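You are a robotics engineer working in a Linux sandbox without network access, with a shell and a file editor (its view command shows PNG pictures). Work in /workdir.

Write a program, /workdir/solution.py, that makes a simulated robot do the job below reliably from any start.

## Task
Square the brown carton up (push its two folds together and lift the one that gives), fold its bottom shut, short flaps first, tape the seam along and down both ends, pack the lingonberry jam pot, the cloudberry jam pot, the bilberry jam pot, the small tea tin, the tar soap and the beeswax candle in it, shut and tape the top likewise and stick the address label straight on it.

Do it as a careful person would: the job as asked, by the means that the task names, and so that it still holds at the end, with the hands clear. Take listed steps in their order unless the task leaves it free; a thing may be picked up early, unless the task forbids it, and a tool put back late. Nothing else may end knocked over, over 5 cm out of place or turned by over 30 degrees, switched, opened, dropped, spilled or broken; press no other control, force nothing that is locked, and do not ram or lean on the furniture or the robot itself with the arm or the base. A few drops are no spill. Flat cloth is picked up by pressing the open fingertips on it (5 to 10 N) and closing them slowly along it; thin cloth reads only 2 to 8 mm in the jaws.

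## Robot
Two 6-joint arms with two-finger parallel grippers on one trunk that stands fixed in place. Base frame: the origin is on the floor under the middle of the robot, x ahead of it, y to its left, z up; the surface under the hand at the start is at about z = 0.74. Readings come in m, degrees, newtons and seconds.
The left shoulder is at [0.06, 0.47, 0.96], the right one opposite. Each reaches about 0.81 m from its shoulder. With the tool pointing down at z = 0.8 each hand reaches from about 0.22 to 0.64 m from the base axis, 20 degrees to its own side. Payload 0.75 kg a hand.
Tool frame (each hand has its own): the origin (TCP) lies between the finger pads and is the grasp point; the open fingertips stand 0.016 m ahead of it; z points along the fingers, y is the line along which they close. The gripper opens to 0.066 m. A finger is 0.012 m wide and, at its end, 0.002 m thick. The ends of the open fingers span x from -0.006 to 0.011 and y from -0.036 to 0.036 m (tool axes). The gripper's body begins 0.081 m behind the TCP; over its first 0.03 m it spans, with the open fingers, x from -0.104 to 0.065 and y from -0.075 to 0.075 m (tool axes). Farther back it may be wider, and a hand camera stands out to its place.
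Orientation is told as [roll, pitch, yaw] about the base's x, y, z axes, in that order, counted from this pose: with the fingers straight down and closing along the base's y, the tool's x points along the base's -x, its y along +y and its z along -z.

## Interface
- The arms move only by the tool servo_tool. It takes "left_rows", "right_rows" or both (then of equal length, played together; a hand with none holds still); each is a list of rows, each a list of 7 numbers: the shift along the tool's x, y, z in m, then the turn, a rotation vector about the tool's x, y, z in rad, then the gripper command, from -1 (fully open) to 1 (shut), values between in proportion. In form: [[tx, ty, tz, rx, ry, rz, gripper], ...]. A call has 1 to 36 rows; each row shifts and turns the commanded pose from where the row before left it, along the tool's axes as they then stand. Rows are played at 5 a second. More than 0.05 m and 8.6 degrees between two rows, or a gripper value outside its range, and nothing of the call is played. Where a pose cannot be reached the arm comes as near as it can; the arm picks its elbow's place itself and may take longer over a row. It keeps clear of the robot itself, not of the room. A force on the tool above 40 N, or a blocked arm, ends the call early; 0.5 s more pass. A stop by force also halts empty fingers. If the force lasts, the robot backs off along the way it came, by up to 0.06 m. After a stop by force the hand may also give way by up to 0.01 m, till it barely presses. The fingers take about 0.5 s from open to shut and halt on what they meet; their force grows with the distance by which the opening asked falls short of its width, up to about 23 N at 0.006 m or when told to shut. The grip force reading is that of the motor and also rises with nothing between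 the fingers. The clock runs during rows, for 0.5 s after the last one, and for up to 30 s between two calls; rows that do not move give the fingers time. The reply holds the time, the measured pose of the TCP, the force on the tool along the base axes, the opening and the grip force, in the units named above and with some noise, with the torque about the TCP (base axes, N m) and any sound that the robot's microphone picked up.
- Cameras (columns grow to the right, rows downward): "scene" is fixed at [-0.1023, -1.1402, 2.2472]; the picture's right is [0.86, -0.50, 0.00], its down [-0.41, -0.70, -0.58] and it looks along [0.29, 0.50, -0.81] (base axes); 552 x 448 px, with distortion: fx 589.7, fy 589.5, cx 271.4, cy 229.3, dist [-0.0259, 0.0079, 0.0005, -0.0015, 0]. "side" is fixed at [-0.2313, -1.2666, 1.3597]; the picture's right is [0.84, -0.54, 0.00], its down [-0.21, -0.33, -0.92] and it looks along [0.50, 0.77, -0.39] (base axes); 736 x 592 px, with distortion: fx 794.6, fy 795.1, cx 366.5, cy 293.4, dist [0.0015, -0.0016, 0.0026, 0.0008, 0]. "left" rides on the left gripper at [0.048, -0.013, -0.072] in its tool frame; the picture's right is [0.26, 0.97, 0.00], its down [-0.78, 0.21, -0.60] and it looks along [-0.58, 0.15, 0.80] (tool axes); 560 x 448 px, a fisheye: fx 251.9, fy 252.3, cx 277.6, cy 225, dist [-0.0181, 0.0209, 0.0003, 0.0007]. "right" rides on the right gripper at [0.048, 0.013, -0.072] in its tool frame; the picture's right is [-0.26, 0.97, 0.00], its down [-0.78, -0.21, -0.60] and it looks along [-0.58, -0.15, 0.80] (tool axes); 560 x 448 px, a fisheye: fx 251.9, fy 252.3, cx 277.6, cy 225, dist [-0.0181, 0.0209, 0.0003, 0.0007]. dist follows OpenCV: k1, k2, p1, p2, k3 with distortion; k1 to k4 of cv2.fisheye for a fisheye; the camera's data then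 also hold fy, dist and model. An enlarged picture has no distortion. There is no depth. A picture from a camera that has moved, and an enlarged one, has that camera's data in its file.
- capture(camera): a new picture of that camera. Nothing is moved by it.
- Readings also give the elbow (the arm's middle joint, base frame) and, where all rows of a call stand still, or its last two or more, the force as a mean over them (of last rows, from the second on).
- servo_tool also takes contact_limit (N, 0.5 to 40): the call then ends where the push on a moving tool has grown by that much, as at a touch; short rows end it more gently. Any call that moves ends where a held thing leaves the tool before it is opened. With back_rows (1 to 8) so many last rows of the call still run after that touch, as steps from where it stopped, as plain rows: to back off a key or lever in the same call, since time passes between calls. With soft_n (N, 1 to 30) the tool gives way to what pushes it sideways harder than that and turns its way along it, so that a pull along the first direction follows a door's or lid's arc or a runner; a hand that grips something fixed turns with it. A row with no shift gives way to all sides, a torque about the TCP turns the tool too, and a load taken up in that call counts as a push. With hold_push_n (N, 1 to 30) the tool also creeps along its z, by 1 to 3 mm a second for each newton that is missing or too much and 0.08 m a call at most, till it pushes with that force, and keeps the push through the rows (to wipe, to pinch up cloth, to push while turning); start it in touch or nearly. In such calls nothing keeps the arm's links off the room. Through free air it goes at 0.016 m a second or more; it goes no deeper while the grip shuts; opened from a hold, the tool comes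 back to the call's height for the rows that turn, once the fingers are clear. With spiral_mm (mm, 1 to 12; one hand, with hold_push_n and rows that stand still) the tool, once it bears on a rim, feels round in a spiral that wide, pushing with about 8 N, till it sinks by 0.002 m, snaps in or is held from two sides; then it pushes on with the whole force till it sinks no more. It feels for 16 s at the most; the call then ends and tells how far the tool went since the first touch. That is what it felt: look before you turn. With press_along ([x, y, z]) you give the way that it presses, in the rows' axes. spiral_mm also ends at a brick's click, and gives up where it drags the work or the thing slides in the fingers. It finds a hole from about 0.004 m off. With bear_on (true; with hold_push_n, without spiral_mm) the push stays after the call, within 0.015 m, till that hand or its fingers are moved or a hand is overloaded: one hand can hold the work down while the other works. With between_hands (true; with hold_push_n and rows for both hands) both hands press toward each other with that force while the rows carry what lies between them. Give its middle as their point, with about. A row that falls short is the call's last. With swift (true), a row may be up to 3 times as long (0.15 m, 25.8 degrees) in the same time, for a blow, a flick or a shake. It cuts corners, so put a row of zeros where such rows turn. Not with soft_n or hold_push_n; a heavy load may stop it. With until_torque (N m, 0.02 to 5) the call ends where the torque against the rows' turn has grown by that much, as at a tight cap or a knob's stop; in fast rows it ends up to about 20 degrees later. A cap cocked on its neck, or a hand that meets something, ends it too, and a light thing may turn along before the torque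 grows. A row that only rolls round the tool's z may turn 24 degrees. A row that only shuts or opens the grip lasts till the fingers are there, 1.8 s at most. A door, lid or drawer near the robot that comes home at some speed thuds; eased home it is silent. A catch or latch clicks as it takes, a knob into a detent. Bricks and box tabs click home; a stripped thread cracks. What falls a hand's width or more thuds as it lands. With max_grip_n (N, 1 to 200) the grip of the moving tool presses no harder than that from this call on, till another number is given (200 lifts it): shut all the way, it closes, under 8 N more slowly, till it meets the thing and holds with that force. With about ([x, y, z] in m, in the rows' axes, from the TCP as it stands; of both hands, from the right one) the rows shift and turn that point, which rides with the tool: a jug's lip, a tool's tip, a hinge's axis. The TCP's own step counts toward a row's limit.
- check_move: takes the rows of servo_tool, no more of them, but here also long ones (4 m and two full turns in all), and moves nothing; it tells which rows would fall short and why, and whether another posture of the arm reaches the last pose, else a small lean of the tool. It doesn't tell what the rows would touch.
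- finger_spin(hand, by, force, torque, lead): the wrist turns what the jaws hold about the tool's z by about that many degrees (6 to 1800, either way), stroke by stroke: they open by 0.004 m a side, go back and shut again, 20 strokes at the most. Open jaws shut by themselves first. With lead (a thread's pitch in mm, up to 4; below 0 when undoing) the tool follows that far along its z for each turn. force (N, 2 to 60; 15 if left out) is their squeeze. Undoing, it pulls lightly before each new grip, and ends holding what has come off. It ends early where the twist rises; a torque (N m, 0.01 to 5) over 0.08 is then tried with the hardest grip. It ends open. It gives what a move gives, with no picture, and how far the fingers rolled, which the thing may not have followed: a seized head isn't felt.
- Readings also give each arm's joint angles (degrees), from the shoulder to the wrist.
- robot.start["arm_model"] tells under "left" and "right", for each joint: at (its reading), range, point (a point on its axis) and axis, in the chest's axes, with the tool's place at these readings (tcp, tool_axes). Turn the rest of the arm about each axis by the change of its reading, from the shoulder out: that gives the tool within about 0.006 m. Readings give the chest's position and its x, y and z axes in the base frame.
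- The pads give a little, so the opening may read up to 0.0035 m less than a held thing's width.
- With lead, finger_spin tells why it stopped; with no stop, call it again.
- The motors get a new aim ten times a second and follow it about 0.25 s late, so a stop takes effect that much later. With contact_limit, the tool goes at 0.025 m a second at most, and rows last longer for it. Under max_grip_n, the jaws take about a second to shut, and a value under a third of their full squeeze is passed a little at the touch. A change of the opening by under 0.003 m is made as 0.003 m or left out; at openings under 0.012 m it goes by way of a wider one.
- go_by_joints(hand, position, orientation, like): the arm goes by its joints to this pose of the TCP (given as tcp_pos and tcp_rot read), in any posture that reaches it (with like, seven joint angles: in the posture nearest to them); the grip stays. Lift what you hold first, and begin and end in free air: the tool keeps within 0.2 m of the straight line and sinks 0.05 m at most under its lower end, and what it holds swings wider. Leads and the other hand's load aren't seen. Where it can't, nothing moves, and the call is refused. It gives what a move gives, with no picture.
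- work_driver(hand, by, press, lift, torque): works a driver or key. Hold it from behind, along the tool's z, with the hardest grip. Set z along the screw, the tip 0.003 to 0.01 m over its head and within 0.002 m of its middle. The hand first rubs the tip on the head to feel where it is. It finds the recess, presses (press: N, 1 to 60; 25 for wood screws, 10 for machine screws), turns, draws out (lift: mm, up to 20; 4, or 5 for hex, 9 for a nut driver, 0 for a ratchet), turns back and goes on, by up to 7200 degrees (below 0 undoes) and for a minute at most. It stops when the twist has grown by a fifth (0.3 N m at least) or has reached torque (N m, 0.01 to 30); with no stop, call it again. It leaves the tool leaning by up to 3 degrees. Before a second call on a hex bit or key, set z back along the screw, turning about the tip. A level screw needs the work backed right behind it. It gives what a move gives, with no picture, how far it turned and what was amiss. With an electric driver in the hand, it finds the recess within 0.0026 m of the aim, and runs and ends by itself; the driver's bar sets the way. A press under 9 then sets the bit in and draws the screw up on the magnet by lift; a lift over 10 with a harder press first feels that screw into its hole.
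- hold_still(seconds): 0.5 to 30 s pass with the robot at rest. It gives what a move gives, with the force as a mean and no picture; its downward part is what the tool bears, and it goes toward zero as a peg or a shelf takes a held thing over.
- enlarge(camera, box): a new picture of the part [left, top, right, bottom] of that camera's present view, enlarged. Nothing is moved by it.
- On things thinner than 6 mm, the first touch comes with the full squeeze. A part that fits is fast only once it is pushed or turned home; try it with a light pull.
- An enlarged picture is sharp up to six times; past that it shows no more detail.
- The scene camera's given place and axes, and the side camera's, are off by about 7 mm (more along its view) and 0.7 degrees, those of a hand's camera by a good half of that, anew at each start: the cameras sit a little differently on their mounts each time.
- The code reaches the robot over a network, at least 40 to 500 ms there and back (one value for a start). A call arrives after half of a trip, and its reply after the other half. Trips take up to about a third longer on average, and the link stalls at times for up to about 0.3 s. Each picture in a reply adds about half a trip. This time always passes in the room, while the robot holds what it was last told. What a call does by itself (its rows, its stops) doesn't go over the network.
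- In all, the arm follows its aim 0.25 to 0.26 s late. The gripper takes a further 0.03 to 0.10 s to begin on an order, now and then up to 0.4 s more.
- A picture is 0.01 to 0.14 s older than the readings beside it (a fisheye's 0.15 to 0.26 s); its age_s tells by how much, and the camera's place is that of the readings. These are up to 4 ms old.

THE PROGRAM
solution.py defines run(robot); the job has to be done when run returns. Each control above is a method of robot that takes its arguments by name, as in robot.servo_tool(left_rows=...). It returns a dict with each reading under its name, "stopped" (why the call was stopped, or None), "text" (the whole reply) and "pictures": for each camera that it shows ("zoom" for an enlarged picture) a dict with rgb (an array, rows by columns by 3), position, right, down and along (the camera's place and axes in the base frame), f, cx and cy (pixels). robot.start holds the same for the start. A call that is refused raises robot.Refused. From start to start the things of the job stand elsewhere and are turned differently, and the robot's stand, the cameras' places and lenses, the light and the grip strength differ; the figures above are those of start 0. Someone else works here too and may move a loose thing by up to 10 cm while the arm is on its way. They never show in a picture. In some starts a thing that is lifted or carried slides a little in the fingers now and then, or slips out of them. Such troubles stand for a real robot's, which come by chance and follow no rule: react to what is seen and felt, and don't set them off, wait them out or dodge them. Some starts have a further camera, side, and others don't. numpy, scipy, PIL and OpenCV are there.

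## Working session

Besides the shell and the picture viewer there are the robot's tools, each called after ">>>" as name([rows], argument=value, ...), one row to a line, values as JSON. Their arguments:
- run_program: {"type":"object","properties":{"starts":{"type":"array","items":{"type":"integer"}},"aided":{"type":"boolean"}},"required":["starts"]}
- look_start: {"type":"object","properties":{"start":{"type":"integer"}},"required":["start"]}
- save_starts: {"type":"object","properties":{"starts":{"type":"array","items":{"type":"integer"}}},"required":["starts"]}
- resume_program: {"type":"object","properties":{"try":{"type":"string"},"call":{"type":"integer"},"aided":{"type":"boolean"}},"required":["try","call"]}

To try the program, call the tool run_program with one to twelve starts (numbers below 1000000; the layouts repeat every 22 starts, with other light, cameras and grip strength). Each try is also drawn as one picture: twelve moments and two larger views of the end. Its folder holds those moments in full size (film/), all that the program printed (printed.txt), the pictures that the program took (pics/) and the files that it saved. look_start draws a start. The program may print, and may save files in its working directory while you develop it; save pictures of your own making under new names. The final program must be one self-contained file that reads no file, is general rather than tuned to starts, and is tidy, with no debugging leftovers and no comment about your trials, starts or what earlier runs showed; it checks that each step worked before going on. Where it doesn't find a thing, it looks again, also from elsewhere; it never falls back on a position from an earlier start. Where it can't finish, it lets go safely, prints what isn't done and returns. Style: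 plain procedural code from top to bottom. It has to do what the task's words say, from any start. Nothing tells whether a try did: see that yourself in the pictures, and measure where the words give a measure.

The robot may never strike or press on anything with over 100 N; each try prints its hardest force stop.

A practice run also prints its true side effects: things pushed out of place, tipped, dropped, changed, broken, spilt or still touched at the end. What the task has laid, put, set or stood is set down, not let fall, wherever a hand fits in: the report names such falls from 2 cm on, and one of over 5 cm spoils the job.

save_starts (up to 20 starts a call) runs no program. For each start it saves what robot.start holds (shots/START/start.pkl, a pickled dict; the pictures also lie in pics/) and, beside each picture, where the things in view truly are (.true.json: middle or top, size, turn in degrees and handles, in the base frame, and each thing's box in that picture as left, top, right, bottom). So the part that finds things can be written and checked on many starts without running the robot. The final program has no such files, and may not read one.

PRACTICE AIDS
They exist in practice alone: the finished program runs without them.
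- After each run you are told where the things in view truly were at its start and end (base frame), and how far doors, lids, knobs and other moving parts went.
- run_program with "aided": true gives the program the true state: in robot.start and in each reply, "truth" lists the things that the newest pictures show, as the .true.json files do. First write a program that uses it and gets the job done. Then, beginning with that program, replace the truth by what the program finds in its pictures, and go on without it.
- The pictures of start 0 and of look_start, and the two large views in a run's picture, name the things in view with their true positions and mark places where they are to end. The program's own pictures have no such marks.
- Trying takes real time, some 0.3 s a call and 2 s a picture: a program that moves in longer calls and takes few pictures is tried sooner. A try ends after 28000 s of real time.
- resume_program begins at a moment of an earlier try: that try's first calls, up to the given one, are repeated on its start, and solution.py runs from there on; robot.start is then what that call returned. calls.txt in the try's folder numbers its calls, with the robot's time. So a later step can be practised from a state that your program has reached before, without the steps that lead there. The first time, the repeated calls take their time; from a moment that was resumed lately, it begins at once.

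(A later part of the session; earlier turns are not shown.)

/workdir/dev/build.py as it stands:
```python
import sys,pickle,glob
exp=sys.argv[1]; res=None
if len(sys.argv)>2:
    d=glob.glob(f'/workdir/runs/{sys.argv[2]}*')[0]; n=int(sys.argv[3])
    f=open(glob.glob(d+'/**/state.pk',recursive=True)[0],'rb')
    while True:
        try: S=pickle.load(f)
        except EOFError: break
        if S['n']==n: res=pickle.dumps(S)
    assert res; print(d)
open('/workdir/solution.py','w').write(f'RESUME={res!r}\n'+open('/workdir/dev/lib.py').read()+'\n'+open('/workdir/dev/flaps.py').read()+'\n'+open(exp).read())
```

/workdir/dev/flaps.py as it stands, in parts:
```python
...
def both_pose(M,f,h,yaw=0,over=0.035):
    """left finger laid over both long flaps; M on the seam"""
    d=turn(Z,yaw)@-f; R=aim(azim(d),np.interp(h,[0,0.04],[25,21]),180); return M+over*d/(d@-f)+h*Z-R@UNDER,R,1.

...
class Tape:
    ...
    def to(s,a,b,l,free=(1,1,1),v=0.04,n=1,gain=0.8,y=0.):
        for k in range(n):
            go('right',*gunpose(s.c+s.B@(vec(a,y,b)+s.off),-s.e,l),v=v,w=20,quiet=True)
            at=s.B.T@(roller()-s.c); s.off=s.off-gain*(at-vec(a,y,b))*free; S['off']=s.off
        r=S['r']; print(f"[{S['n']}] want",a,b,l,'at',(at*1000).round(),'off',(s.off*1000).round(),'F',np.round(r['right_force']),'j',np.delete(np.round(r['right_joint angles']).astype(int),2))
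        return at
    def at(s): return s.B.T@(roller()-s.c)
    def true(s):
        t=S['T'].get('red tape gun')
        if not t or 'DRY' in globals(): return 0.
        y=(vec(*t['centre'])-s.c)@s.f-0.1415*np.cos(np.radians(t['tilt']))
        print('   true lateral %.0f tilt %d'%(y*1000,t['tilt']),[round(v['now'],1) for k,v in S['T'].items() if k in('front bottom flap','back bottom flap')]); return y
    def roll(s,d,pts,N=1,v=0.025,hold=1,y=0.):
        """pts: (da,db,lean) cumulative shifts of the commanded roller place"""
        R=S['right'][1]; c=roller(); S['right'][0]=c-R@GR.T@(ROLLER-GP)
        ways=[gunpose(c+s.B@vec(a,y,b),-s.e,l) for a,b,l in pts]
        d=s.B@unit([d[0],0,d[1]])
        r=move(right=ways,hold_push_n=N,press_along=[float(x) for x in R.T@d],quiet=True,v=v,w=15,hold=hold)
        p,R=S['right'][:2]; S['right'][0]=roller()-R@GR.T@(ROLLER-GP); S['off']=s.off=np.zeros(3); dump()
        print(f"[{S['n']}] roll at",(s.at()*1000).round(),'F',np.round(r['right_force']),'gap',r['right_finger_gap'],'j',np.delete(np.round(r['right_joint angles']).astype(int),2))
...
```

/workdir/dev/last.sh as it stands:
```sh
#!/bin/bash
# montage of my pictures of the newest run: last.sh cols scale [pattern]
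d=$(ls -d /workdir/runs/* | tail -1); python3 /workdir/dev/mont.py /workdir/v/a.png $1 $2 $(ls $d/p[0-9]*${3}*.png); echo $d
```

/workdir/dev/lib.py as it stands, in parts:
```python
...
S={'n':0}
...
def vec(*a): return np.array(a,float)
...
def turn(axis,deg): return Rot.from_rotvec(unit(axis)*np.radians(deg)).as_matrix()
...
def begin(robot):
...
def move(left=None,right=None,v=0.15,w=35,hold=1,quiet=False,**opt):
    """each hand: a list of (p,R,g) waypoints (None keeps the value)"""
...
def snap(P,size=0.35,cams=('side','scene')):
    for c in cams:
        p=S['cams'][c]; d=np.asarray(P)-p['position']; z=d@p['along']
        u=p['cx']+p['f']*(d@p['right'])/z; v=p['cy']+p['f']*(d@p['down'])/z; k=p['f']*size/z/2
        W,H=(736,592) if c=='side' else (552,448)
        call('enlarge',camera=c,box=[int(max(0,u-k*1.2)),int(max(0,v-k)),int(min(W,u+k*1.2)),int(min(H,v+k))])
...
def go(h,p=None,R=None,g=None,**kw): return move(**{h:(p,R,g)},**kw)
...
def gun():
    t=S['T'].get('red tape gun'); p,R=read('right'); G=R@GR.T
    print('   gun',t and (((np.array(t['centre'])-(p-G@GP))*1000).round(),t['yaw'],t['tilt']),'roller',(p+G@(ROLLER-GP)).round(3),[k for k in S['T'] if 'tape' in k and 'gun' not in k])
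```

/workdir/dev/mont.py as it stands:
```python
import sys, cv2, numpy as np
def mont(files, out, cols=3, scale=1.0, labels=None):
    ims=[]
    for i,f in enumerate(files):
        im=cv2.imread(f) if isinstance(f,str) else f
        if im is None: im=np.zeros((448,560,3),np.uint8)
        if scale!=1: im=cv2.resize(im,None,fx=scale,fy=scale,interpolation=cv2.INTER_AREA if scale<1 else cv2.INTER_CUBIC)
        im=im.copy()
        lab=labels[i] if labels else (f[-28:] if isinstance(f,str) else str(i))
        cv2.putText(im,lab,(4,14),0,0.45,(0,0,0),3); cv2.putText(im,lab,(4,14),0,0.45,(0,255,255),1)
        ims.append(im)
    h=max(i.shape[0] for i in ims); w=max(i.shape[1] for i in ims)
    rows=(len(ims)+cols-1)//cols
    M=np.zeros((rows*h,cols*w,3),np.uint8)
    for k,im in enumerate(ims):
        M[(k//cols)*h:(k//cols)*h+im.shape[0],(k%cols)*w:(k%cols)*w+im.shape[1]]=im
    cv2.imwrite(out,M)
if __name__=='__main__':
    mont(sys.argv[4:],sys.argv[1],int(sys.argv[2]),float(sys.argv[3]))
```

>>> resume_program(try="053_start11", call=156, aided=true)

```text
start 11: the program ran to its end; ended at 283 s after 15 calls; force stops 2, the hardest at 40 N; side effects: parcel gun is still touched; parcel back bottom is still touched; parcel front bottom is still touched; picture: runs/056_start11/film.png
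truly, at the start (base frame, m): brown carton middle [0.463, -0.125, 0.742], turned -96.0 degrees; lingonberry jam pot middle [0.582, 0.04, 0.771], turned -177.0 degrees; brown carton inside top [0.422, -0.121, 0.818], turned -96.0 degrees; cloudberry jam pot middle [0.36, 0.078, 0.771], turned 178.0 degrees; bilberry jam pot middle [0.352, 0.171, 0.771], turned 70.0 degrees; small tea tin middle [0.45, 0.185, 0.774], turned -1.0 degrees; tar soap middle [0.494, 0.282, 0.753], turned -86.0 degrees; beeswax candle middle [0.452, 0.042, 0.769], turned -46.0 degrees; address label middle [0.625, 0.159, 0.815], turned -93.0 degrees; brown carton left bottom flap middle [0.384, -0.087, 0.748], turned to 0.0 degrees (shut 90.0, open 0.0); brown carton front bottom flap middle [0.378, -0.117, 0.742], turned to 0.0 degrees (shut 90.0, open 0.0); brown carton left wall middle [0.466, -0.095, 0.748], turned to 2.0 degrees (shut 90.0, open 0.0); brown carton back bottom flap middle [0.363, -0.266, 0.751], turned to 0.0 degrees (shut 90.0, open 0.0); brown carton right bottom flap middle [0.364, -0.296, 0.744], turned to -0.0 degrees (shut 90.0, open 0.0); brown carton back wall middle [0.449, -0.274, 0.751], turned to 178.0 degrees (shut 90.0, open 0.0); brown carton right wall middle [0.446, -0.304, 0.744], turned to 2.0 degrees (shut 90.0, open 0.0)
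truly, at the end (base frame, m): brown carton middle [0.291, 0.023, 0.864], turned -177.0 degrees; lingonberry jam pot middle [0.592, 0.039, 0.771], turned 179.0 degrees; brown carton inside top [0.296, -0.054, 0.906], turned -177.0 degrees; cloudberry jam pot middle [0.418, 0.371, 0.771], turned 176.0 degrees; bilberry jam pot middle [0.352, 0.171, 0.771], turned 70.0 degrees; small tea tin middle [0.45, 0.185, 0.774], turned -1.0 degrees; tar soap middle [0.494, 0.282, 0.753], turned -86.0 degrees; beeswax candle middle [0.331, 0.297, 0.769], turned -47.0 degrees; address label middle [0.625, 0.159, 0.815], turned -93.0 degrees; brown carton back bottom flap middle [0.292, -0.093, 0.915], turned to 85.1 degrees (shut 90.0, open 0.0); brown carton right bottom flap middle [0.224, -0.06, 0.908], turned to 89.6 degrees (shut 90.0, open 0.0); brown carton front bottom flap middle [0.293, -0.015, 0.915], turned to 85.1 degrees (shut 90.0, open 0.0); brown carton back wall middle [0.294, -0.131, 0.864], turned to 92.3 degrees (shut 90.0, open 0.0); brown carton left bottom flap middle [0.361, -0.049, 0.909], turned to 89.6 degrees (shut 90.0, open 0.0); red tape gun middle [0.398, -0.068, 1.07], turned 1.0 degrees; brown carton right wall middle [0.186, -0.061, 0.864], turned to 87.7 degrees (shut 90.0, open 0.0)
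truly, parts that move: brown carton left bottom flap turns from 90 (shut) to 0 (open) degrees: 0 at the start, 0 to 90 on the way, 89.6 at the end; brown carton front bottom flap turns from 90 (shut) to 0 (open) degrees: 0 at the start, 0 to 89 on the way, 85.1 at the end; brown carton left wall turns from 90 (shut) to 0 (open) degrees: 2 at the start, 2 to 2 on the way, 2 at the end; brown carton back bottom flap turns from 90 (shut) to 0 (open) degrees: 0 at the start, 0 to 90.3 on the way, 85.1 at the end; brown carton right bottom flap turns from 90 (shut) to 0 (open) degrees: -0 at the start, -0 to 90 on the way, 89.6 at the end; brown carton back wall turns from 90 (shut) to 0 (open) degrees: 178 at the start, 92.3 to 178 on the way, 92.3 at the end; brown carton right wall turns from 90 (shut) to 0 (open) degrees: 2 at the start, 2 to 87.7 on the way, 87.7 at the end
  !! ['stopped in row 4 (right hand): the force on the tool passed its limit at 40 N (the readings are from after the stop); the commanded pose is now the measured one']
[157] want 0.128 -0.02 5 at [127.  -8. -69.] off [ 5.  4. 15.] F [-11.  -7.  -9.] j [ 32  41  40  36  73 -57]
   gun (array([ 1., -6., -8.]), -137.0, 88) roller [ 0.491 -0.08   0.845] []
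   true lateral 1 tilt 88 [88.3, 87.9]
  !! ['stopped in row 4 (right hand): the force on the tool passed its limit at 40 N (the readings are from after the stop); the commanded pose is now the measured one']
[159] roll at [ 122.  -21. -106.] F [-14.  -9.  -8.] gap 0.0217 j [ 31  40  49  37  69 -61]
   gun (array([ 0., -5., -7.]), -131.0, 87) roller [ 0.486 -0.093  0.808] []
   true lateral -10 tilt 87 [86.7, 86.7]
[161] roll at [ 114.  -22. -116.] F [18.  8. -4.] gap 0.0217 j [ 31  26  78  47  52 -80]
   gun (array([ 1., -3., -7.]), 22.0, 93) roller [ 0.477 -0.093  0.798] []
   true lateral -9 tilt 93 [86.2, 86.2]
[163] roll at [ 65. -15.  -0.] F [18.  9. -1.] gap 0.0223 j [ 38  12  76  34  56 -64]
   gun (array([ 5., -4., -7.]), 7.0, 92) roller [ 0.429 -0.083  0.914] []
   true lateral -4 tilt 92 [85.8, 85.8]
[165] roll at [ 55. -15.   9.] F [17.  8. -0.] gap 0.0223 j [ 40   9  79  32  54 -62]
   gun (array([ 6., -5., -7.]), 5.0, 92) roller [ 0.419 -0.083  0.923] []
   true lateral -4 tilt 92 [87.6, 87.6]
[167] roll at [40. -9.  4.] F [14.  7.  4.] gap 0.0223 j [ 43   6  84  32  49 -62]
   gun (array([ 6., -6., -6.]), 4.0, 91) roller [ 0.405 -0.075  0.918] []
   true lateral -4 tilt 91 [85.1, 85.1]
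[169] roll at [18. -5.  5.] F [14.  7.  5.] gap 0.0229 j [ 47   3  89  29  46 -60]
   gun (array([ 8., -6., -6.]), 1.0, 89) roller [ 0.382 -0.07   0.919] []
   true lateral -5 tilt 89 [85.1, 85.1]
```

```bash
cd /workdir; dev/last.sh 4 0.6
```

```text
/workdir/runs/056_start11
```

View /workdir/v/a.png

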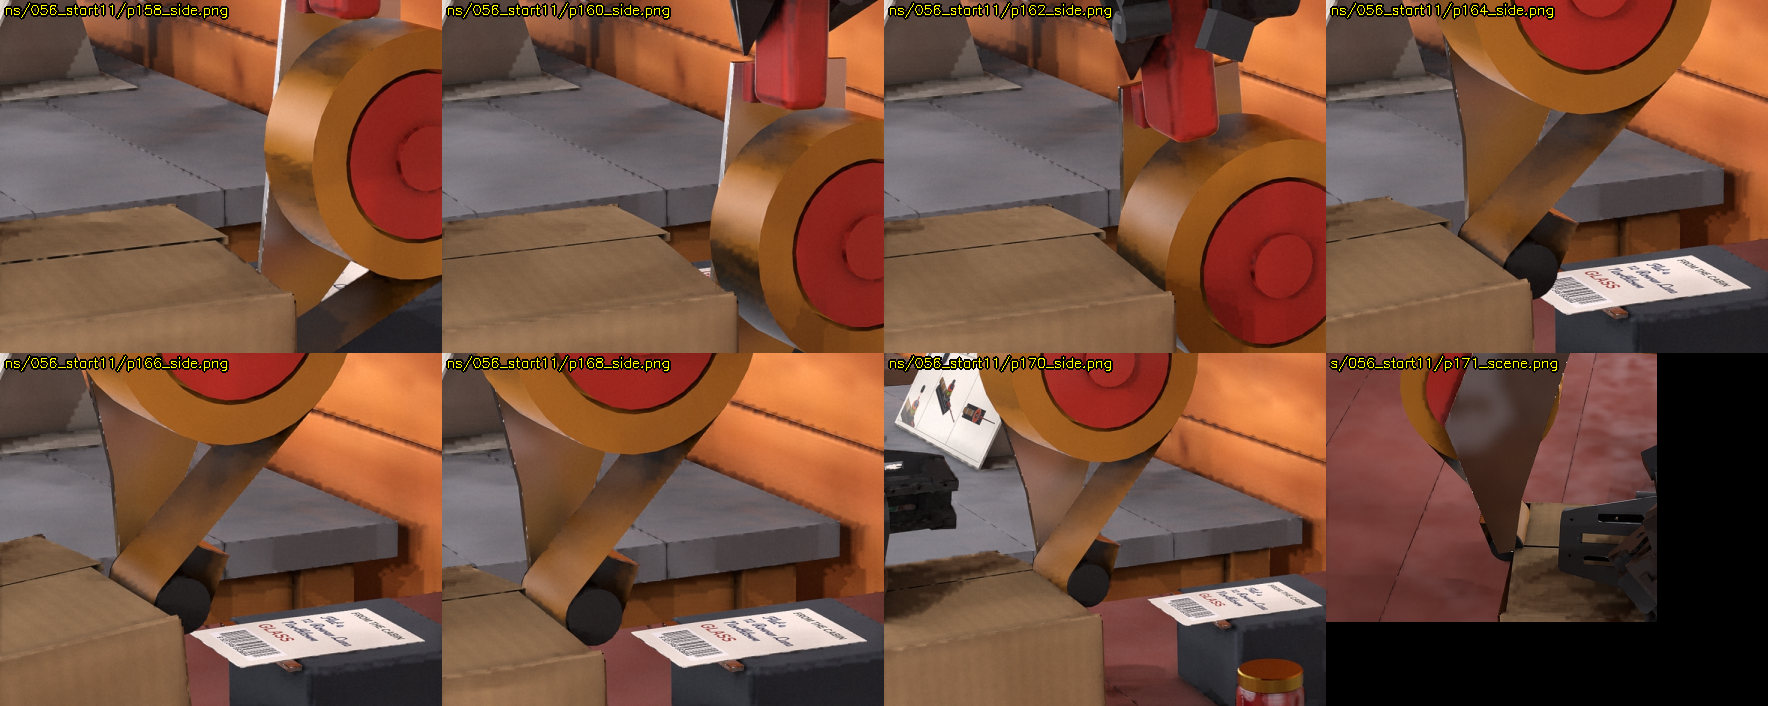

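```bash
cd /workdir
cat > dev/e.py <<'E'
def run(robot):
    begin(robot)
    c=vec(0.365,-0.0635,0.914); e=turn(Z,-4)@X; f=np.cross(Z,e); T=Tape(c,e)
    def look(a=0.05,cams=('side',),s=0.17): snap(c+a*e+0.03*Z,s,cams); gun(); return T.true()
    def both(hs,over,**k): move(left=[both_pose(c-0.002*Z-0.04*e,f,h,10,over=over) for h in hs],**k)
    T.to(0.085,0.025,10,(0,0,0)); y=look()
    T.roll((0,-1),[(0,0,10)],N=4,hold=8,y=-y); y=look()
    T.roll((0,-1),[(0.01-T.at()[0],0,10)],v=0.04,N=4,y=-y); y=look()
    go('left',S['left'][0]+0.06*Z,quiet=True); both([0.04,0.012],-0.052,quiet=True); both([-0.012],-0.052,v=0.04)
    T.roll((0,-1),[(-0.09-T.at()[0],0,10)],v=0.04,N=3,y=-y); y=look(-0.08)
    T.roll((0,-1),[(-0.005,0,30),(-0.01,0,48)],N=2,y=-y); y=look(-0.1)
    T.roll((1,-1),[(-0.012,-0.012,48)],N=2,y=-y); y=look(-0.1)
    T.roll((1,0),[(0,-0.012,48)],N=2,y=-y); y=look(-0.1)
    T.roll((1,0),[(0,-0.04-T.at()[2],48)],N=2,y=-y); y=look(-0.1)
    T.roll((1,0),[(0,0,20)],N=2); y=look(-0.1)
    T.to(-0.15,-0.02,15,(0,0,0)); T.to(-0.15,0.06,10,(0,0,0)); look(-0.1)
E
python3 dev/build.py dev/e.py 052 152; V=1 python3 dev/dry.py | grep -v gun
```

```text
/workdir/runs/052_start11
[153] want 0.085 0.025 10 at [88.  4. 36.] off [ 3.  4. 11.] F [-10.  -9. -12.] j [ 37  19  59  33  64 -58]
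[155] roll at [88.  4. 36.] F [-10.  -9. -12.] gap 0.0217 j [ 37  19  59  33  64 -58]
[157] roll at [10.  4. 36.] F [-10.  -9. -12.] gap 0.0217 j [ 44   7  77  30  56 -54]
[161] l p [0.318 0.005 0.91 ] e [0 0 0] [-0. -0.  0.] F [-2  2 15] gap 0.0 j [ 50  22 115 118  35  42]
[162] roll at [-90.   4.  36.] F [-10.  -9. -12.] gap 0.0217 j [ 57  -4  90  21  48 -41]
[164] roll at [-100.    4.   36.] F [-10.  -9. -12.] gap 0.0217 j [ 96 -10 113 -65  42  24]
[166] roll at [-112.    4.   24.] F [-10.  -9. -12.] gap 0.0217 j [ 98  -9 114 -68  43  29]
[168] roll at [-112.    4.   12.] F [-10.  -9. -12.] gap 0.0217 j [ 98  -8 116 -71  42  32]
[170] roll at [-112.    4.  -40.] F [-10.  -9. -12.] gap 0.0217 j [ 98  -4 123 -82  40  48]
[172] roll at [-112.    4.  -40.] F [-10.  -9. -12.] gap 0.0217 j [ 71  -9 112  -2  25 -23]
[174] want -0.15 -0.02 15 at [-150.    0.  -20.] off [0. 0. 0.] F [-10.  -9. -12.] j [ 72 -11 109   2  31 -22]
[175] want -0.15 0.06 10 at [-150.    0.   60.] off [0. 0. 0.] F [-10.  -9. -12.] j [ 67  -9  91  11  49 -27]
dry ok 176
```

>>> resume_program(try="052_start11", call=152, aided=true)

```text
start 11: the program ran to its end; ended at 297 s after 24 calls; force stops 0; side effects: parcel front bottom is still touched; parcel gun is still touched; picture: runs/057_start11/film.png
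truly, at the start (base frame, m): brown carton middle [0.463, -0.125, 0.742], turned -96.0 degrees; lingonberry jam pot middle [0.582, 0.04, 0.771], turned -177.0 degrees; brown carton inside top [0.422, -0.121, 0.818], turned -96.0 degrees; cloudberry jam pot middle [0.36, 0.078, 0.771], turned 178.0 degrees; bilberry jam pot middle [0.352, 0.171, 0.771], turned 70.0 degrees; small tea tin middle [0.45, 0.185, 0.774], turned -1.0 degrees; tar soap middle [0.494, 0.282, 0.753], turned -86.0 degrees; beeswax candle middle [0.452, 0.042, 0.769], turned -46.0 degrees; address label middle [0.625, 0.159, 0.815], turned -93.0 degrees; brown carton left bottom flap middle [0.384, -0.087, 0.748], turned to 0.0 degrees (shut 90.0, open 0.0); brown carton front bottom flap middle [0.378, -0.117, 0.742], turned to 0.0 degrees (shut 90.0, open 0.0); brown carton left wall middle [0.466, -0.095, 0.748], turned to 2.0 degrees (shut 90.0, open 0.0); brown carton back bottom flap middle [0.363, -0.266, 0.751], turned to 0.0 degrees (shut 90.0, open 0.0); brown carton right bottom flap middle [0.364, -0.296, 0.744], turned to -0.0 degrees (shut 90.0, open 0.0); brown carton back wall middle [0.449, -0.274, 0.751], turned to 178.0 degrees (shut 90.0, open 0.0); brown carton right wall middle [0.446, -0.304, 0.744], turned to 2.0 degrees (shut 90.0, open 0.0)
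truly, at the end (base frame, m): brown carton middle [0.374, 0.013, 0.864], turned 176.0 degrees; lingonberry jam pot middle [0.592, 0.039, 0.771], turned 179.0 degrees; brown carton inside top [0.368, -0.064, 0.906], turned 176.0 degrees; cloudberry jam pot middle [0.418, 0.371, 0.771], turned 176.0 degrees; bilberry jam pot middle [0.352, 0.171, 0.771], turned 70.0 degrees; small tea tin middle [0.45, 0.185, 0.774], turned -1.0 degrees; tar soap middle [0.494, 0.282, 0.753], turned -86.0 degrees; beeswax candle middle [0.331, 0.297, 0.769], turned -47.0 degrees; address label middle [0.625, 0.159, 0.815], turned -93.0 degrees; brown carton right bottom flap middle [0.296, -0.06, 0.908], turned to 90.0 degrees (shut 90.0, open 0.0); brown carton front bottom flap middle [0.371, -0.025, 0.912], turned to 90.3 degrees (shut 90.0, open 0.0); red tape gun middle [0.207, -0.074, 1.082], turned -39.0 degrees; brown carton right wall middle [0.258, -0.056, 0.864], turned to 87.4 degrees (shut 90.0, open 0.0); brown carton back bottom flap middle [0.359, -0.102, 0.912], turned to 90.3 degrees (shut 90.0, open 0.0); brown carton left bottom flap middle [0.434, -0.067, 0.908], turned to 90.0 degrees (shut 90.0, open 0.0); brown carton back wall middle [0.356, -0.14, 0.864], turned to 92.6 degrees (shut 90.0, open 0.0)
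truly, parts that move: brown carton left bottom flap turns from 90 (shut) to 0 (open) degrees: 0 at the start, 0 to 90 on the way, 90 at the end; brown carton front bottom flap turns from 90 (shut) to 0 (open) degrees: 0 at the start, 0 to 90.3 on the way, 90.3 at the end; brown carton left wall turns from 90 (shut) to 0 (open) degrees: 2 at the start, 2 to 2 on the way, 2 at the end; brown carton back bottom flap turns from 90 (shut) to 0 (open) degrees: 0 at the start, 0 to 90.3 on the way, 90.3 at the end; brown carton right bottom flap turns from 90 (shut) to 0 (open) degrees: -0 at the start, -0 to 90 on the way, 90 at the end; brown carton back wall turns from 90 (shut) to 0 (open) degrees: 178 at the start, 92.6 to 178 on the way, 92.6 at the end; brown carton right wall turns from 90 (shut) to 0 (open) degrees: 2 at the start, 2 to 87.4 on the way, 87.4 at the end
[153] want 0.085 0.025 10 at [82.  0. 24.] off [ 3.  4. 11.] F [-4. -3. -4.] j [ 37  20  59  33  65 -57]
   gun (array([ 2., -4., -9.]), 12.0, 92) roller [ 0.447 -0.069  0.938] []
   true lateral 11 tilt 92 [90.3, 89.0]
  !! ['heard: rip']
[155] roll at [81. -5. 13.] F [9. 7. 6.] gap 0.0217 j [ 36  18  64  35  62 -60]
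   gun (array([ 1., -4., -8.]), 17.0, 92) roller [ 0.446 -0.074  0.927] []
   true lateral 4 tilt 92 [90.3, 89.8]
  !! ['heard: rip, rip']
[157] roll at [ 16. -14.  13.] F [10.  7.  4.] gap 0.0217 j [ 42   7  80  32  55 -57]
   gun (array([ 1., -4., -9.]), 12.0, 92) roller [ 0.38  -0.078  0.927] []
   true lateral -3 tilt 92 [90.3, 89.4]
[161] l p [ 0.324 -0.002  0.926] e [ 6 -6 15] [-2.4 -0.7  0.4] F [-4  5 17] gap 0.0 j [ 50  22 114 119  36  41]
  !! ['heard: rip, rip']
[162] roll at [-91. -11.  13.] F [7. 9. 3.] gap 0.0217 j [ 56  -5  94  22  47 -42]
   gun (array([ 2., -6., -9.]), 7.0, 91) roller [ 0.273 -0.069  0.927] []
   true lateral -4 tilt 91 [90.3, 90.3]
  !! ['heard: rip, rip']
[164] roll at [-91.  -3.   9.] F [ 1. -1.  4.] gap 0.0217 j [ 94 -10 119 -71  38  30]
   gun (array([12., -8., -2.]), -1.0, 90) roller [ 0.274 -0.06   0.923] []
   true lateral -3 tilt 90 [90.3, 90.3]
[166] roll at [-96.   2.   2.] F [1. 0. 6.] gap 0.0217 j [ 96  -8 119 -74  39  33]
   gun (array([12., -9.,  1.]), -2.0, 88) roller [ 0.269 -0.055  0.916] []
   true lateral -5 tilt 88 [90.3, 90.2]
[168] roll at [-88.   7.  -5.] F [-2.  1.  7.] gap 0.022 j [ 95  -7 120 -78  38  35]
   gun (array([12., -9.,  4.]), -3.0, 88) roller [ 0.278 -0.05   0.909] []
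   true lateral 0 tilt 88 [90.3, 90.2]
  !! ['heard: rip']
[170] roll at [-86.  19. -21.] F [-5.  4. 12.] gap 0.0242 j [ 96  -4 124 -88  36  43]
   gun (array([ 13., -10.,  12.]), -3.0, 80) roller [ 0.281 -0.039  0.893] []
   true lateral -13 tilt 80 [90.3, 90.2]
  !! ['heard: rip']
[172] roll at [-71.  11. -27.] F [-2.  0. 12.] gap 0.0295 j [ 69  -8 112  -1  23 -35]
   gun (array([ 17., -18.,  14.]), -17.0, 67) roller [ 0.295 -0.047  0.887] []
   true lateral -55 tilt 67 [90.3, 90.3]
  !! ['heard: snap']
[174] want -0.15 -0.02 15 at [-184.  -11.  -49.] off [0. 0. 0.] F [-0. -1. -1.] j [ 78 -12 115  -8  28  -9]
[175] want -0.15 0.06 10 at [-186.  -14.   25.] off [0. 0. 0.] F [ -4.  -7. -10.] j [ 72 -12 100   6  45 -20]
   gun (array([  1., -19., -12.]), -39.0, 86) roller [ 0.179 -0.064  0.939] []
   true lateral -31 tilt 86 [90.3, 90.3]
```

```bash
cd /workdir; dev/last.sh 5 0.55
```

```text
/workdir/runs/057_start11
```

View /workdir/v/a.png

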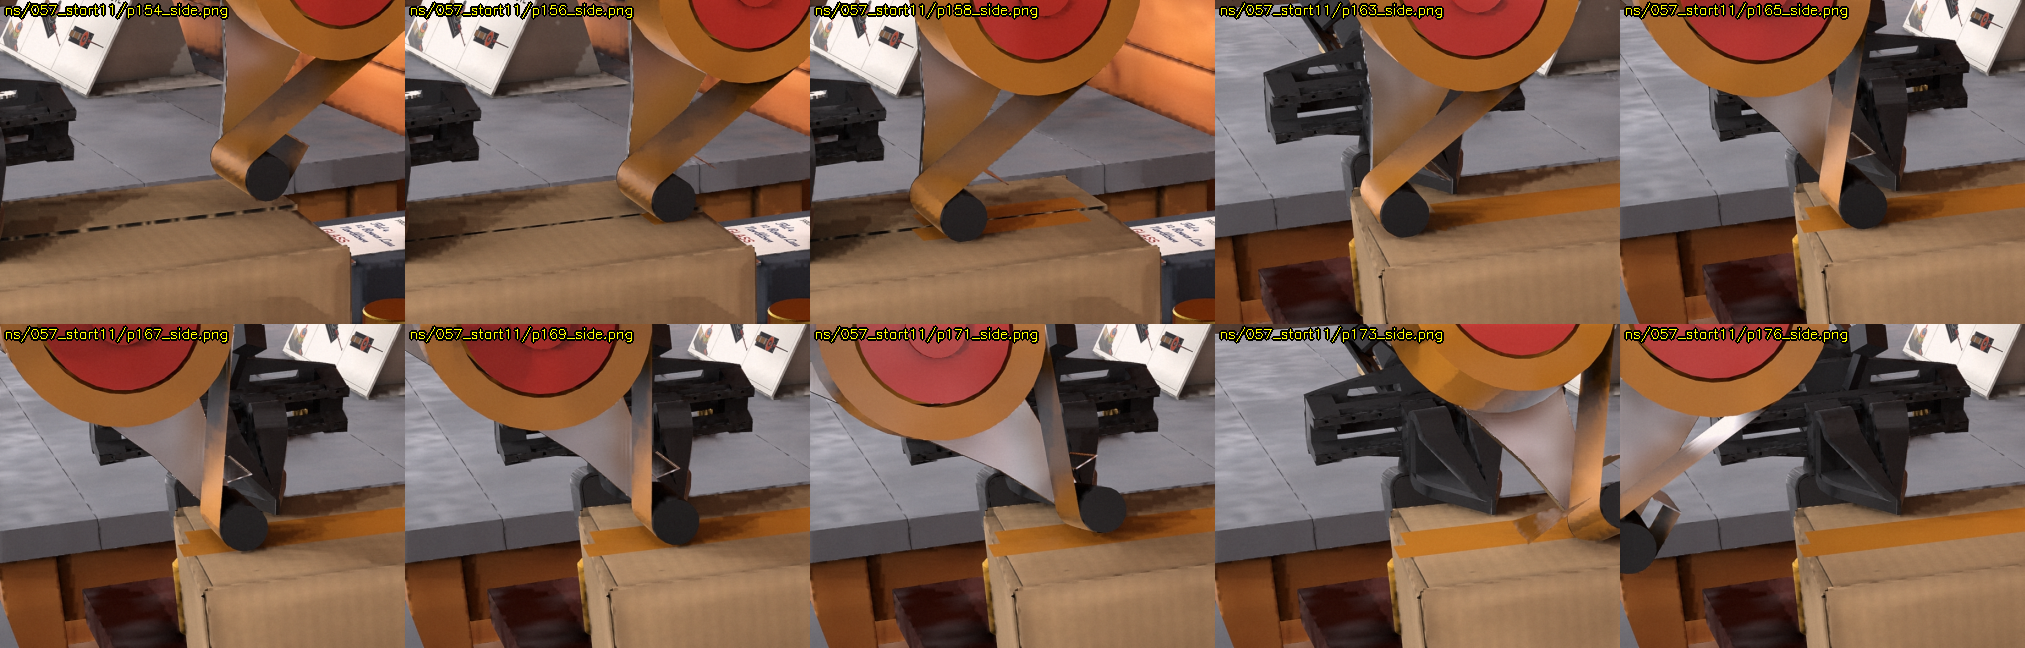

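```bash
cd /workdir
cat > dev/e.py <<'E'
def run(robot):
    begin(robot)
    c=vec(0.365,-0.0635,0.914); e=turn(Z,-4)@X; f=np.cross(Z,e); T=Tape(c,e)
    def look(a=-0.12,cams=('side',),s=0.19): snap(c+a*e+0.02*Z,s,cams); gun(); return T.true()
    T.roll((0,-1),[(-0.01,0,10)],N=3)
    T.to(-0.105,0.045,10,(0,0,0),y=-0.008); T.to(-0.13,0.03,50,(1,1,1),y=-0.004); T.to(-0.135,0.012,50,(1,1,1),y=-0.004); y=look()
    T.to(-0.135,-0.008,50,(1,1,1),y=-0.004-y); y=look()
    T.roll((1,0),[(0,0,50)],N=2,y=-y,hold=8); y=look()
    T.roll((1,0),[(0,-0.015,50)],N=3,y=-y); y=look()
    T.roll((1,0),[(0,-0.04-T.at()[2],50)],N=3,y=-y); y=look()
    T.roll((1,0),[(0,0,35)],N=2); y=look()
    T.roll((1,0),[(0,0,22)],N=2); y=look()
    T.to(-0.15,-0.03,22,(0,0,0)); T.to(-0.15,0.06,15,(0,0,0)); look()
E
python3 dev/build.py dev/e.py 057 162; V=1 python3 dev/dry.py | tail -1
```

```text
/workdir/runs/057_start11
dry ok 182
```

>>> resume_program(try="057_start11", call=162, aided=true)

```text
start 11: the program ran to its end; ended at 301 s after 20 calls; force stops 0; side effects: parcel front bottom is still touched; parcel gun is still touched; picture: runs/058_start11/film.png
truly, at the start (base frame, m): brown carton middle [0.463, -0.125, 0.742], turned -96.0 degrees; lingonberry jam pot middle [0.582, 0.04, 0.771], turned -177.0 degrees; brown carton inside top [0.422, -0.121, 0.818], turned -96.0 degrees; cloudberry jam pot middle [0.36, 0.078, 0.771], turned 178.0 degrees; bilberry jam pot middle [0.352, 0.171, 0.771], turned 70.0 degrees; small tea tin middle [0.45, 0.185, 0.774], turned -1.0 degrees; tar soap middle [0.494, 0.282, 0.753], turned -86.0 degrees; beeswax candle middle [0.452, 0.042, 0.769], turned -46.0 degrees; address label middle [0.625, 0.159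, 0.815], turned -93.0 degrees; brown carton left bottom flap middle [0.384, -0.087, 0.748], turned to 0.0 degrees (shut 90.0, open 0.0); brown carton front bottom flap middle [0.378, -0.117, 0.742], turned to 0.0 degrees (shut 90.0, open 0.0); brown carton left wall middle [0.466, -0.095, 0.748], turned to 2.0 degrees (shut 90.0, open 0.0); brown carton back bottom flap middle [0.363, -0.266, 0.751], turned to 0.0 degrees (shut 90.0, open 0.0); brown carton right bottom flap middle [0.364, -0.296, 0.744], turned to -0.0 degrees (shut 90.0, open 0.0); brown carton back wall middle [0.449, -0.274, 0.751], turned to 178.0 degrees (shut 90.0, open 0.0); brown carton right wall middle [0.446, -0.304, 0.744], turned to 2.0 degrees (shut 90.0, open 0.0)
truly, at the end (base frame, m): brown carton middle [0.374, 0.013, 0.864], turned 176.0 degrees; lingonberry jam pot middle [0.592, 0.039, 0.771], turned 179.0 degrees; brown carton inside top [0.368, -0.063, 0.906], turned 176.0 degrees; cloudberry jam pot middle [0.418, 0.371, 0.771], turned 176.0 degrees; bilberry jam pot middle [0.352, 0.171, 0.771], turned 70.0 degrees; small tea tin middle [0.45, 0.185, 0.774], turned -1.0 degrees; tar soap middle [0.494, 0.282, 0.753], turned -86.0 degrees; beeswax candle middle [0.331, 0.297, 0.769], turned -47.0 degrees; address label middle [0.625, 0.159, 0.815], turned -93.0 degrees; brown carton right bottom flap middle [0.296, -0.06, 0.908], turned to 90.0 degrees (shut 90.0, open 0.0); brown carton front bottom flap middle [0.371, -0.025, 0.912], turned to 90.3 degrees (shut 90.0, open 0.0); red tape gun middle [0.238, -0.056, 1.12], turned -8.0 degrees; brown carton right wall middle [0.258, -0.056, 0.864], turned to 87.4 degrees (shut 90.0, open 0.0); brown carton back bottom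 flap middle [0.359, -0.101, 0.912], turned to 90.2 degrees (shut 90.0, open 0.0); brown carton left bottom flap middle [0.434, -0.066, 0.908], turned to 90.0 degrees (shut 90.0, open 0.0); brown carton back wall middle [0.356, -0.139, 0.864], turned to 92.6 degrees (shut 90.0, open 0.0)
truly, parts that move: brown carton left bottom flap turns from 90 (shut) to 0 (open) degrees: 0 at the start, 0 to 90 on the way, 90 at the end; brown carton front bottom flap turns from 90 (shut) to 0 (open) degrees: 0 at the start, 0 to 90.3 on the way, 90.3 at the end; brown carton left wall turns from 90 (shut) to 0 (open) degrees: 2 at the start, 2 to 2 on the way, 2 at the end; brown carton back bottom flap turns from 90 (shut) to 0 (open) degrees: 0 at the start, 0 to 90.3 on the way, 90.2 at the end; brown carton right bottom flap turns from 90 (shut) to 0 (open) degrees: -0 at the start, -0 to 90 on the way, 90 at the end; brown carton back wall turns from 90 (shut) to 0 (open) degrees: 178 at the start, 92.6 to 178 on the way, 92.6 at the end; brown carton right wall turns from 90 (shut) to 0 (open) degrees: 2 at the start, 2 to 87.4 on the way, 87.4 at the end
  !! ['heard: rip']
[163] roll at [-97. -10.  13.] F [5. 6. 6.] gap 0.0217 j [ 58  -7  97  21  45 -42]
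[164] want -0.105 0.045 10 at [-111.  -14.   35.] off [0. 0. 0.] F [ -2.  -5. -10.] j [ 59  -7  92  18  50 -37]
[165] want -0.13 0.03 50 at [-138.   -5.   24.] off [6. 1. 5.] F [ 1. -1.  0.] j [103  -8 114 -68  49  32]
[166] want -0.135 0.012 50 at [-137.   -5.   12.] off [7. 2. 5.] F [ 0. -0. -0.] j [103  -8 116 -70  48  34]
   gun (array([12., -8., -2.]), -1.0, 91) roller [ 0.228 -0.059  0.926] []
   true lateral -1 tilt 91 [90.3, 90.2]
[168] want -0.135 -0.008 50 at [-137.   -4.   -8.] off [9. 2. 5.] F [-1. -1.  0.] j [103  -6 118 -74  47  40]
   gun (array([12., -7., -2.]), -1.0, 91) roller [ 0.228 -0.058  0.906] []
   true lateral -0 tilt 91 [90.3, 90.2]
[170] roll at [-124.   -2.  -16.] F [-4.  6. -2.] gap 0.0217 j [100  -6 119 -74  44  40]
   gun (array([12., -7., -4.]), -1.0, 91) roller [ 0.241 -0.057  0.898] []
   true lateral 2 tilt 91 [90.3, 90.2]
[172] roll at [-122.   -4.  -26.] F [-3.  1.  1.] gap 0.0217 j [100  -6 122 -78  42  44]
   gun (array([11., -7., -4.]), 0.0, 92) roller [ 0.243 -0.059  0.888] []
   true lateral 1 tilt 92 [90.3, 90.2]
[174] roll at [-120.   -5.  -39.] F [-3.  1.  1.] gap 0.0217 j [ 99  -6 124 -81  41  48]
   gun (array([11., -7., -5.]), 1.0, 93) roller [ 0.245 -0.06   0.875] []
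   true lateral 2 tilt 93 [90.3, 90.2]
  !! ['heard: snap']
[176] roll at [-123.  -11.  -49.] F [-1.  2. -7.] gap 0.022 j [ 86 -10 119 -50  29  20]
   gun (array([  8., -10., -10.]), -4.0, 90) roller [ 0.242 -0.066  0.865] []
   true lateral -8 tilt 90 [90.3, 90.2]
[178] roll at [-123.   -8.  -40.] F [-5. -5. -7.] gap 0.022 j [ 73 -10 113  -7  27 -17]
   gun (array([  1., -10., -12.]), -5.0, 90) roller [ 0.242 -0.063  0.874] []
   true lateral -9 tilt 90 [90.3, 90.2]
[180] want -0.15 -0.03 22 at [-139.   -6.  -32.] off [0. 0. 0.] F [ 0. -6. -8.] j [ 77 -10 111 -15  30  -9]
[181] want -0.15 0.06 15 at [-141.   -2.   61.] off [0. 0. 0.] F [ -4.  -8. -10.] j [ 70  -9  90   3  50 -23]
   gun (array([  0., -10., -11.]), -8.0, 89) roller [ 0.224 -0.056  0.975] []
   true lateral -4 tilt 89 [90.3, 90.2]
```

```bash
cd /workdir; dev/last.sh 4 0.65
```

```text
/workdir/runs/058_start11
```

View /workdir/v/a.png

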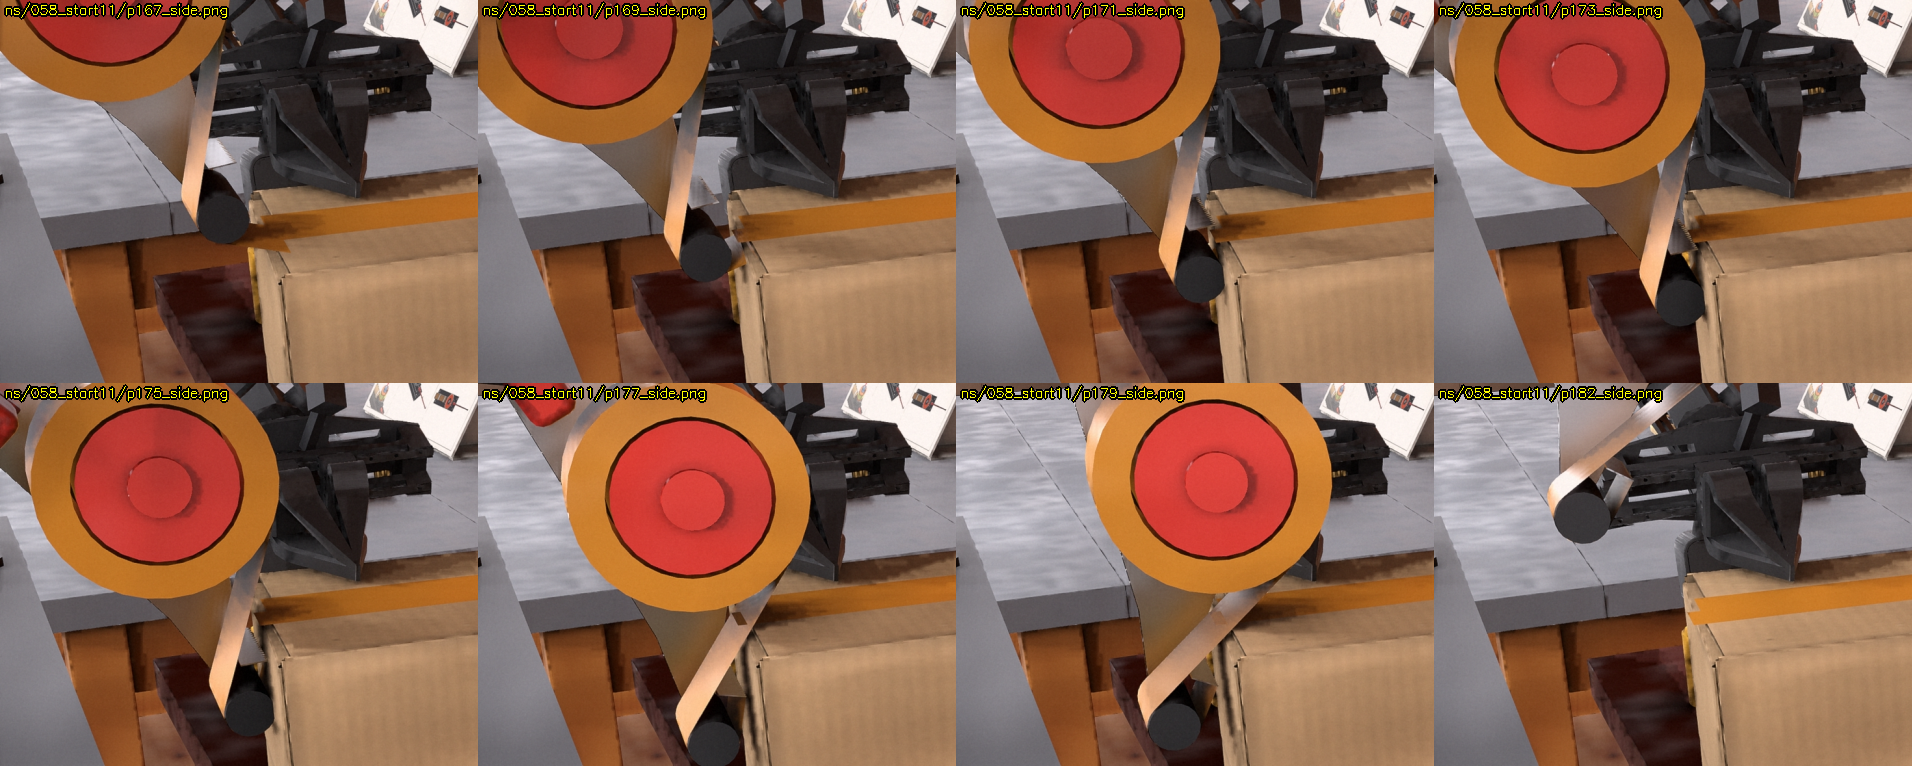

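```bash
cd /workdir; python3 - <<'E'
import cv2
a=cv2.imread('runs/058_start11/p182_side.png'); print(a.shape)
b=cv2.resize(a[250:590,330:520],None,fx=3,fy=3,interpolation=cv2.INTER_CUBIC)
cv2.imwrite('v/a.png',b)
E
ls runs/058_start11/film
```

```text
(589, 736, 3)
00_258s.png
01_258s.png
02_274s.png
03_274s.png
04_274s.png
05_274s.png
06_289s.png
07_289s.png
08_289s.png
09_289s.png
10_301s.png
11_301s.png
```

View /workdir/v/a.png

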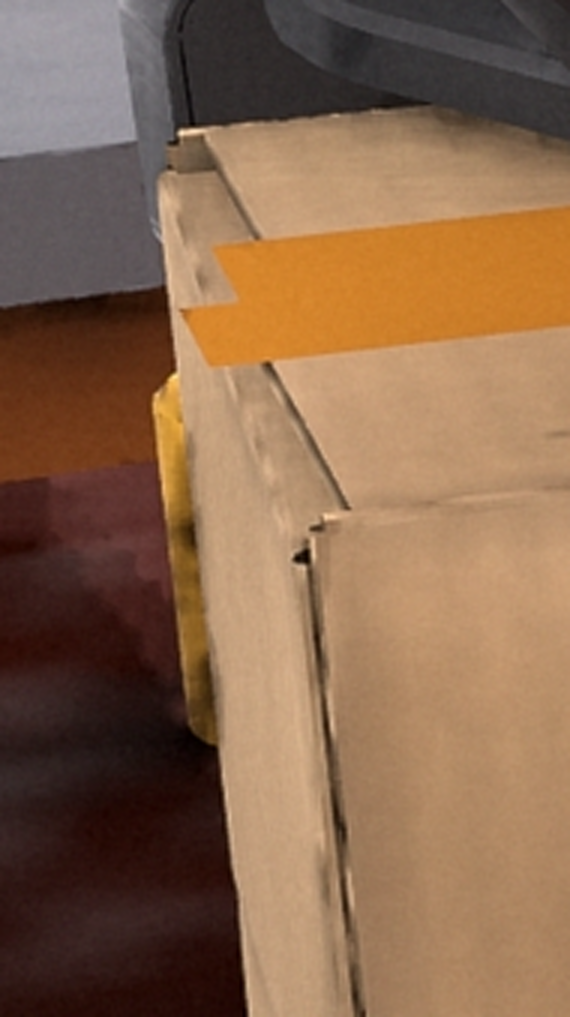

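View /workdir/runs/058_start11/film.png

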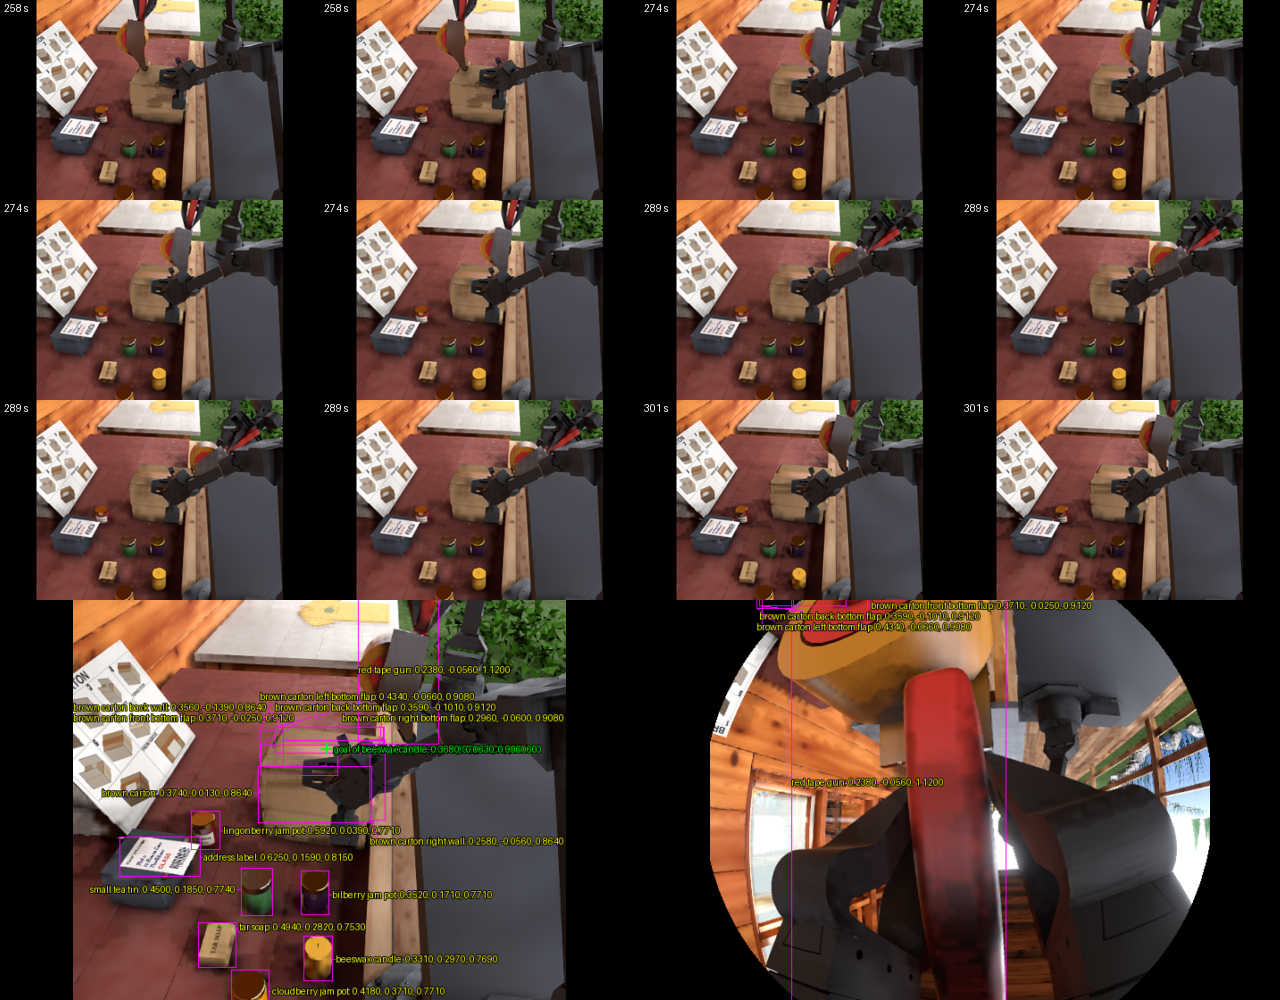

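```bash
cd /workdir
cat > dev/e.py <<'E'
def run(robot):
    begin(robot)
    c=vec(0.365,-0.0635,0.914); e=turn(Z,-4)@X; f=np.cross(Z,e); T=Tape(c,e)
    def look(a=-0.12,cams=('side',),s=0.13): snap(c+a*e-0.01*Z,s,cams); gun(); return T.true()
    y=-0.005
    for a,b in ((-0.120,-0.012),(-0.113,-0.014),(-0.106,-0.016),(-0.100,-0.018),(-0.104,-0.032),(-0.104,-0.045)):
        T.to(a,b,52,y=y,n=2); look()
    T.to(-0.115,-0.045,30,(0,0,0),y=y); look()
    T.to(-0.15,-0.03,25,(0,0,0)); T.to(-0.15,0.06,15,(0,0,0)); look()
E
python3 dev/build.py dev/e.py 058 168; V=1 python3 dev/dry.py | tail -1
```

```text
/workdir/runs/058_start11
dry ok 191
```

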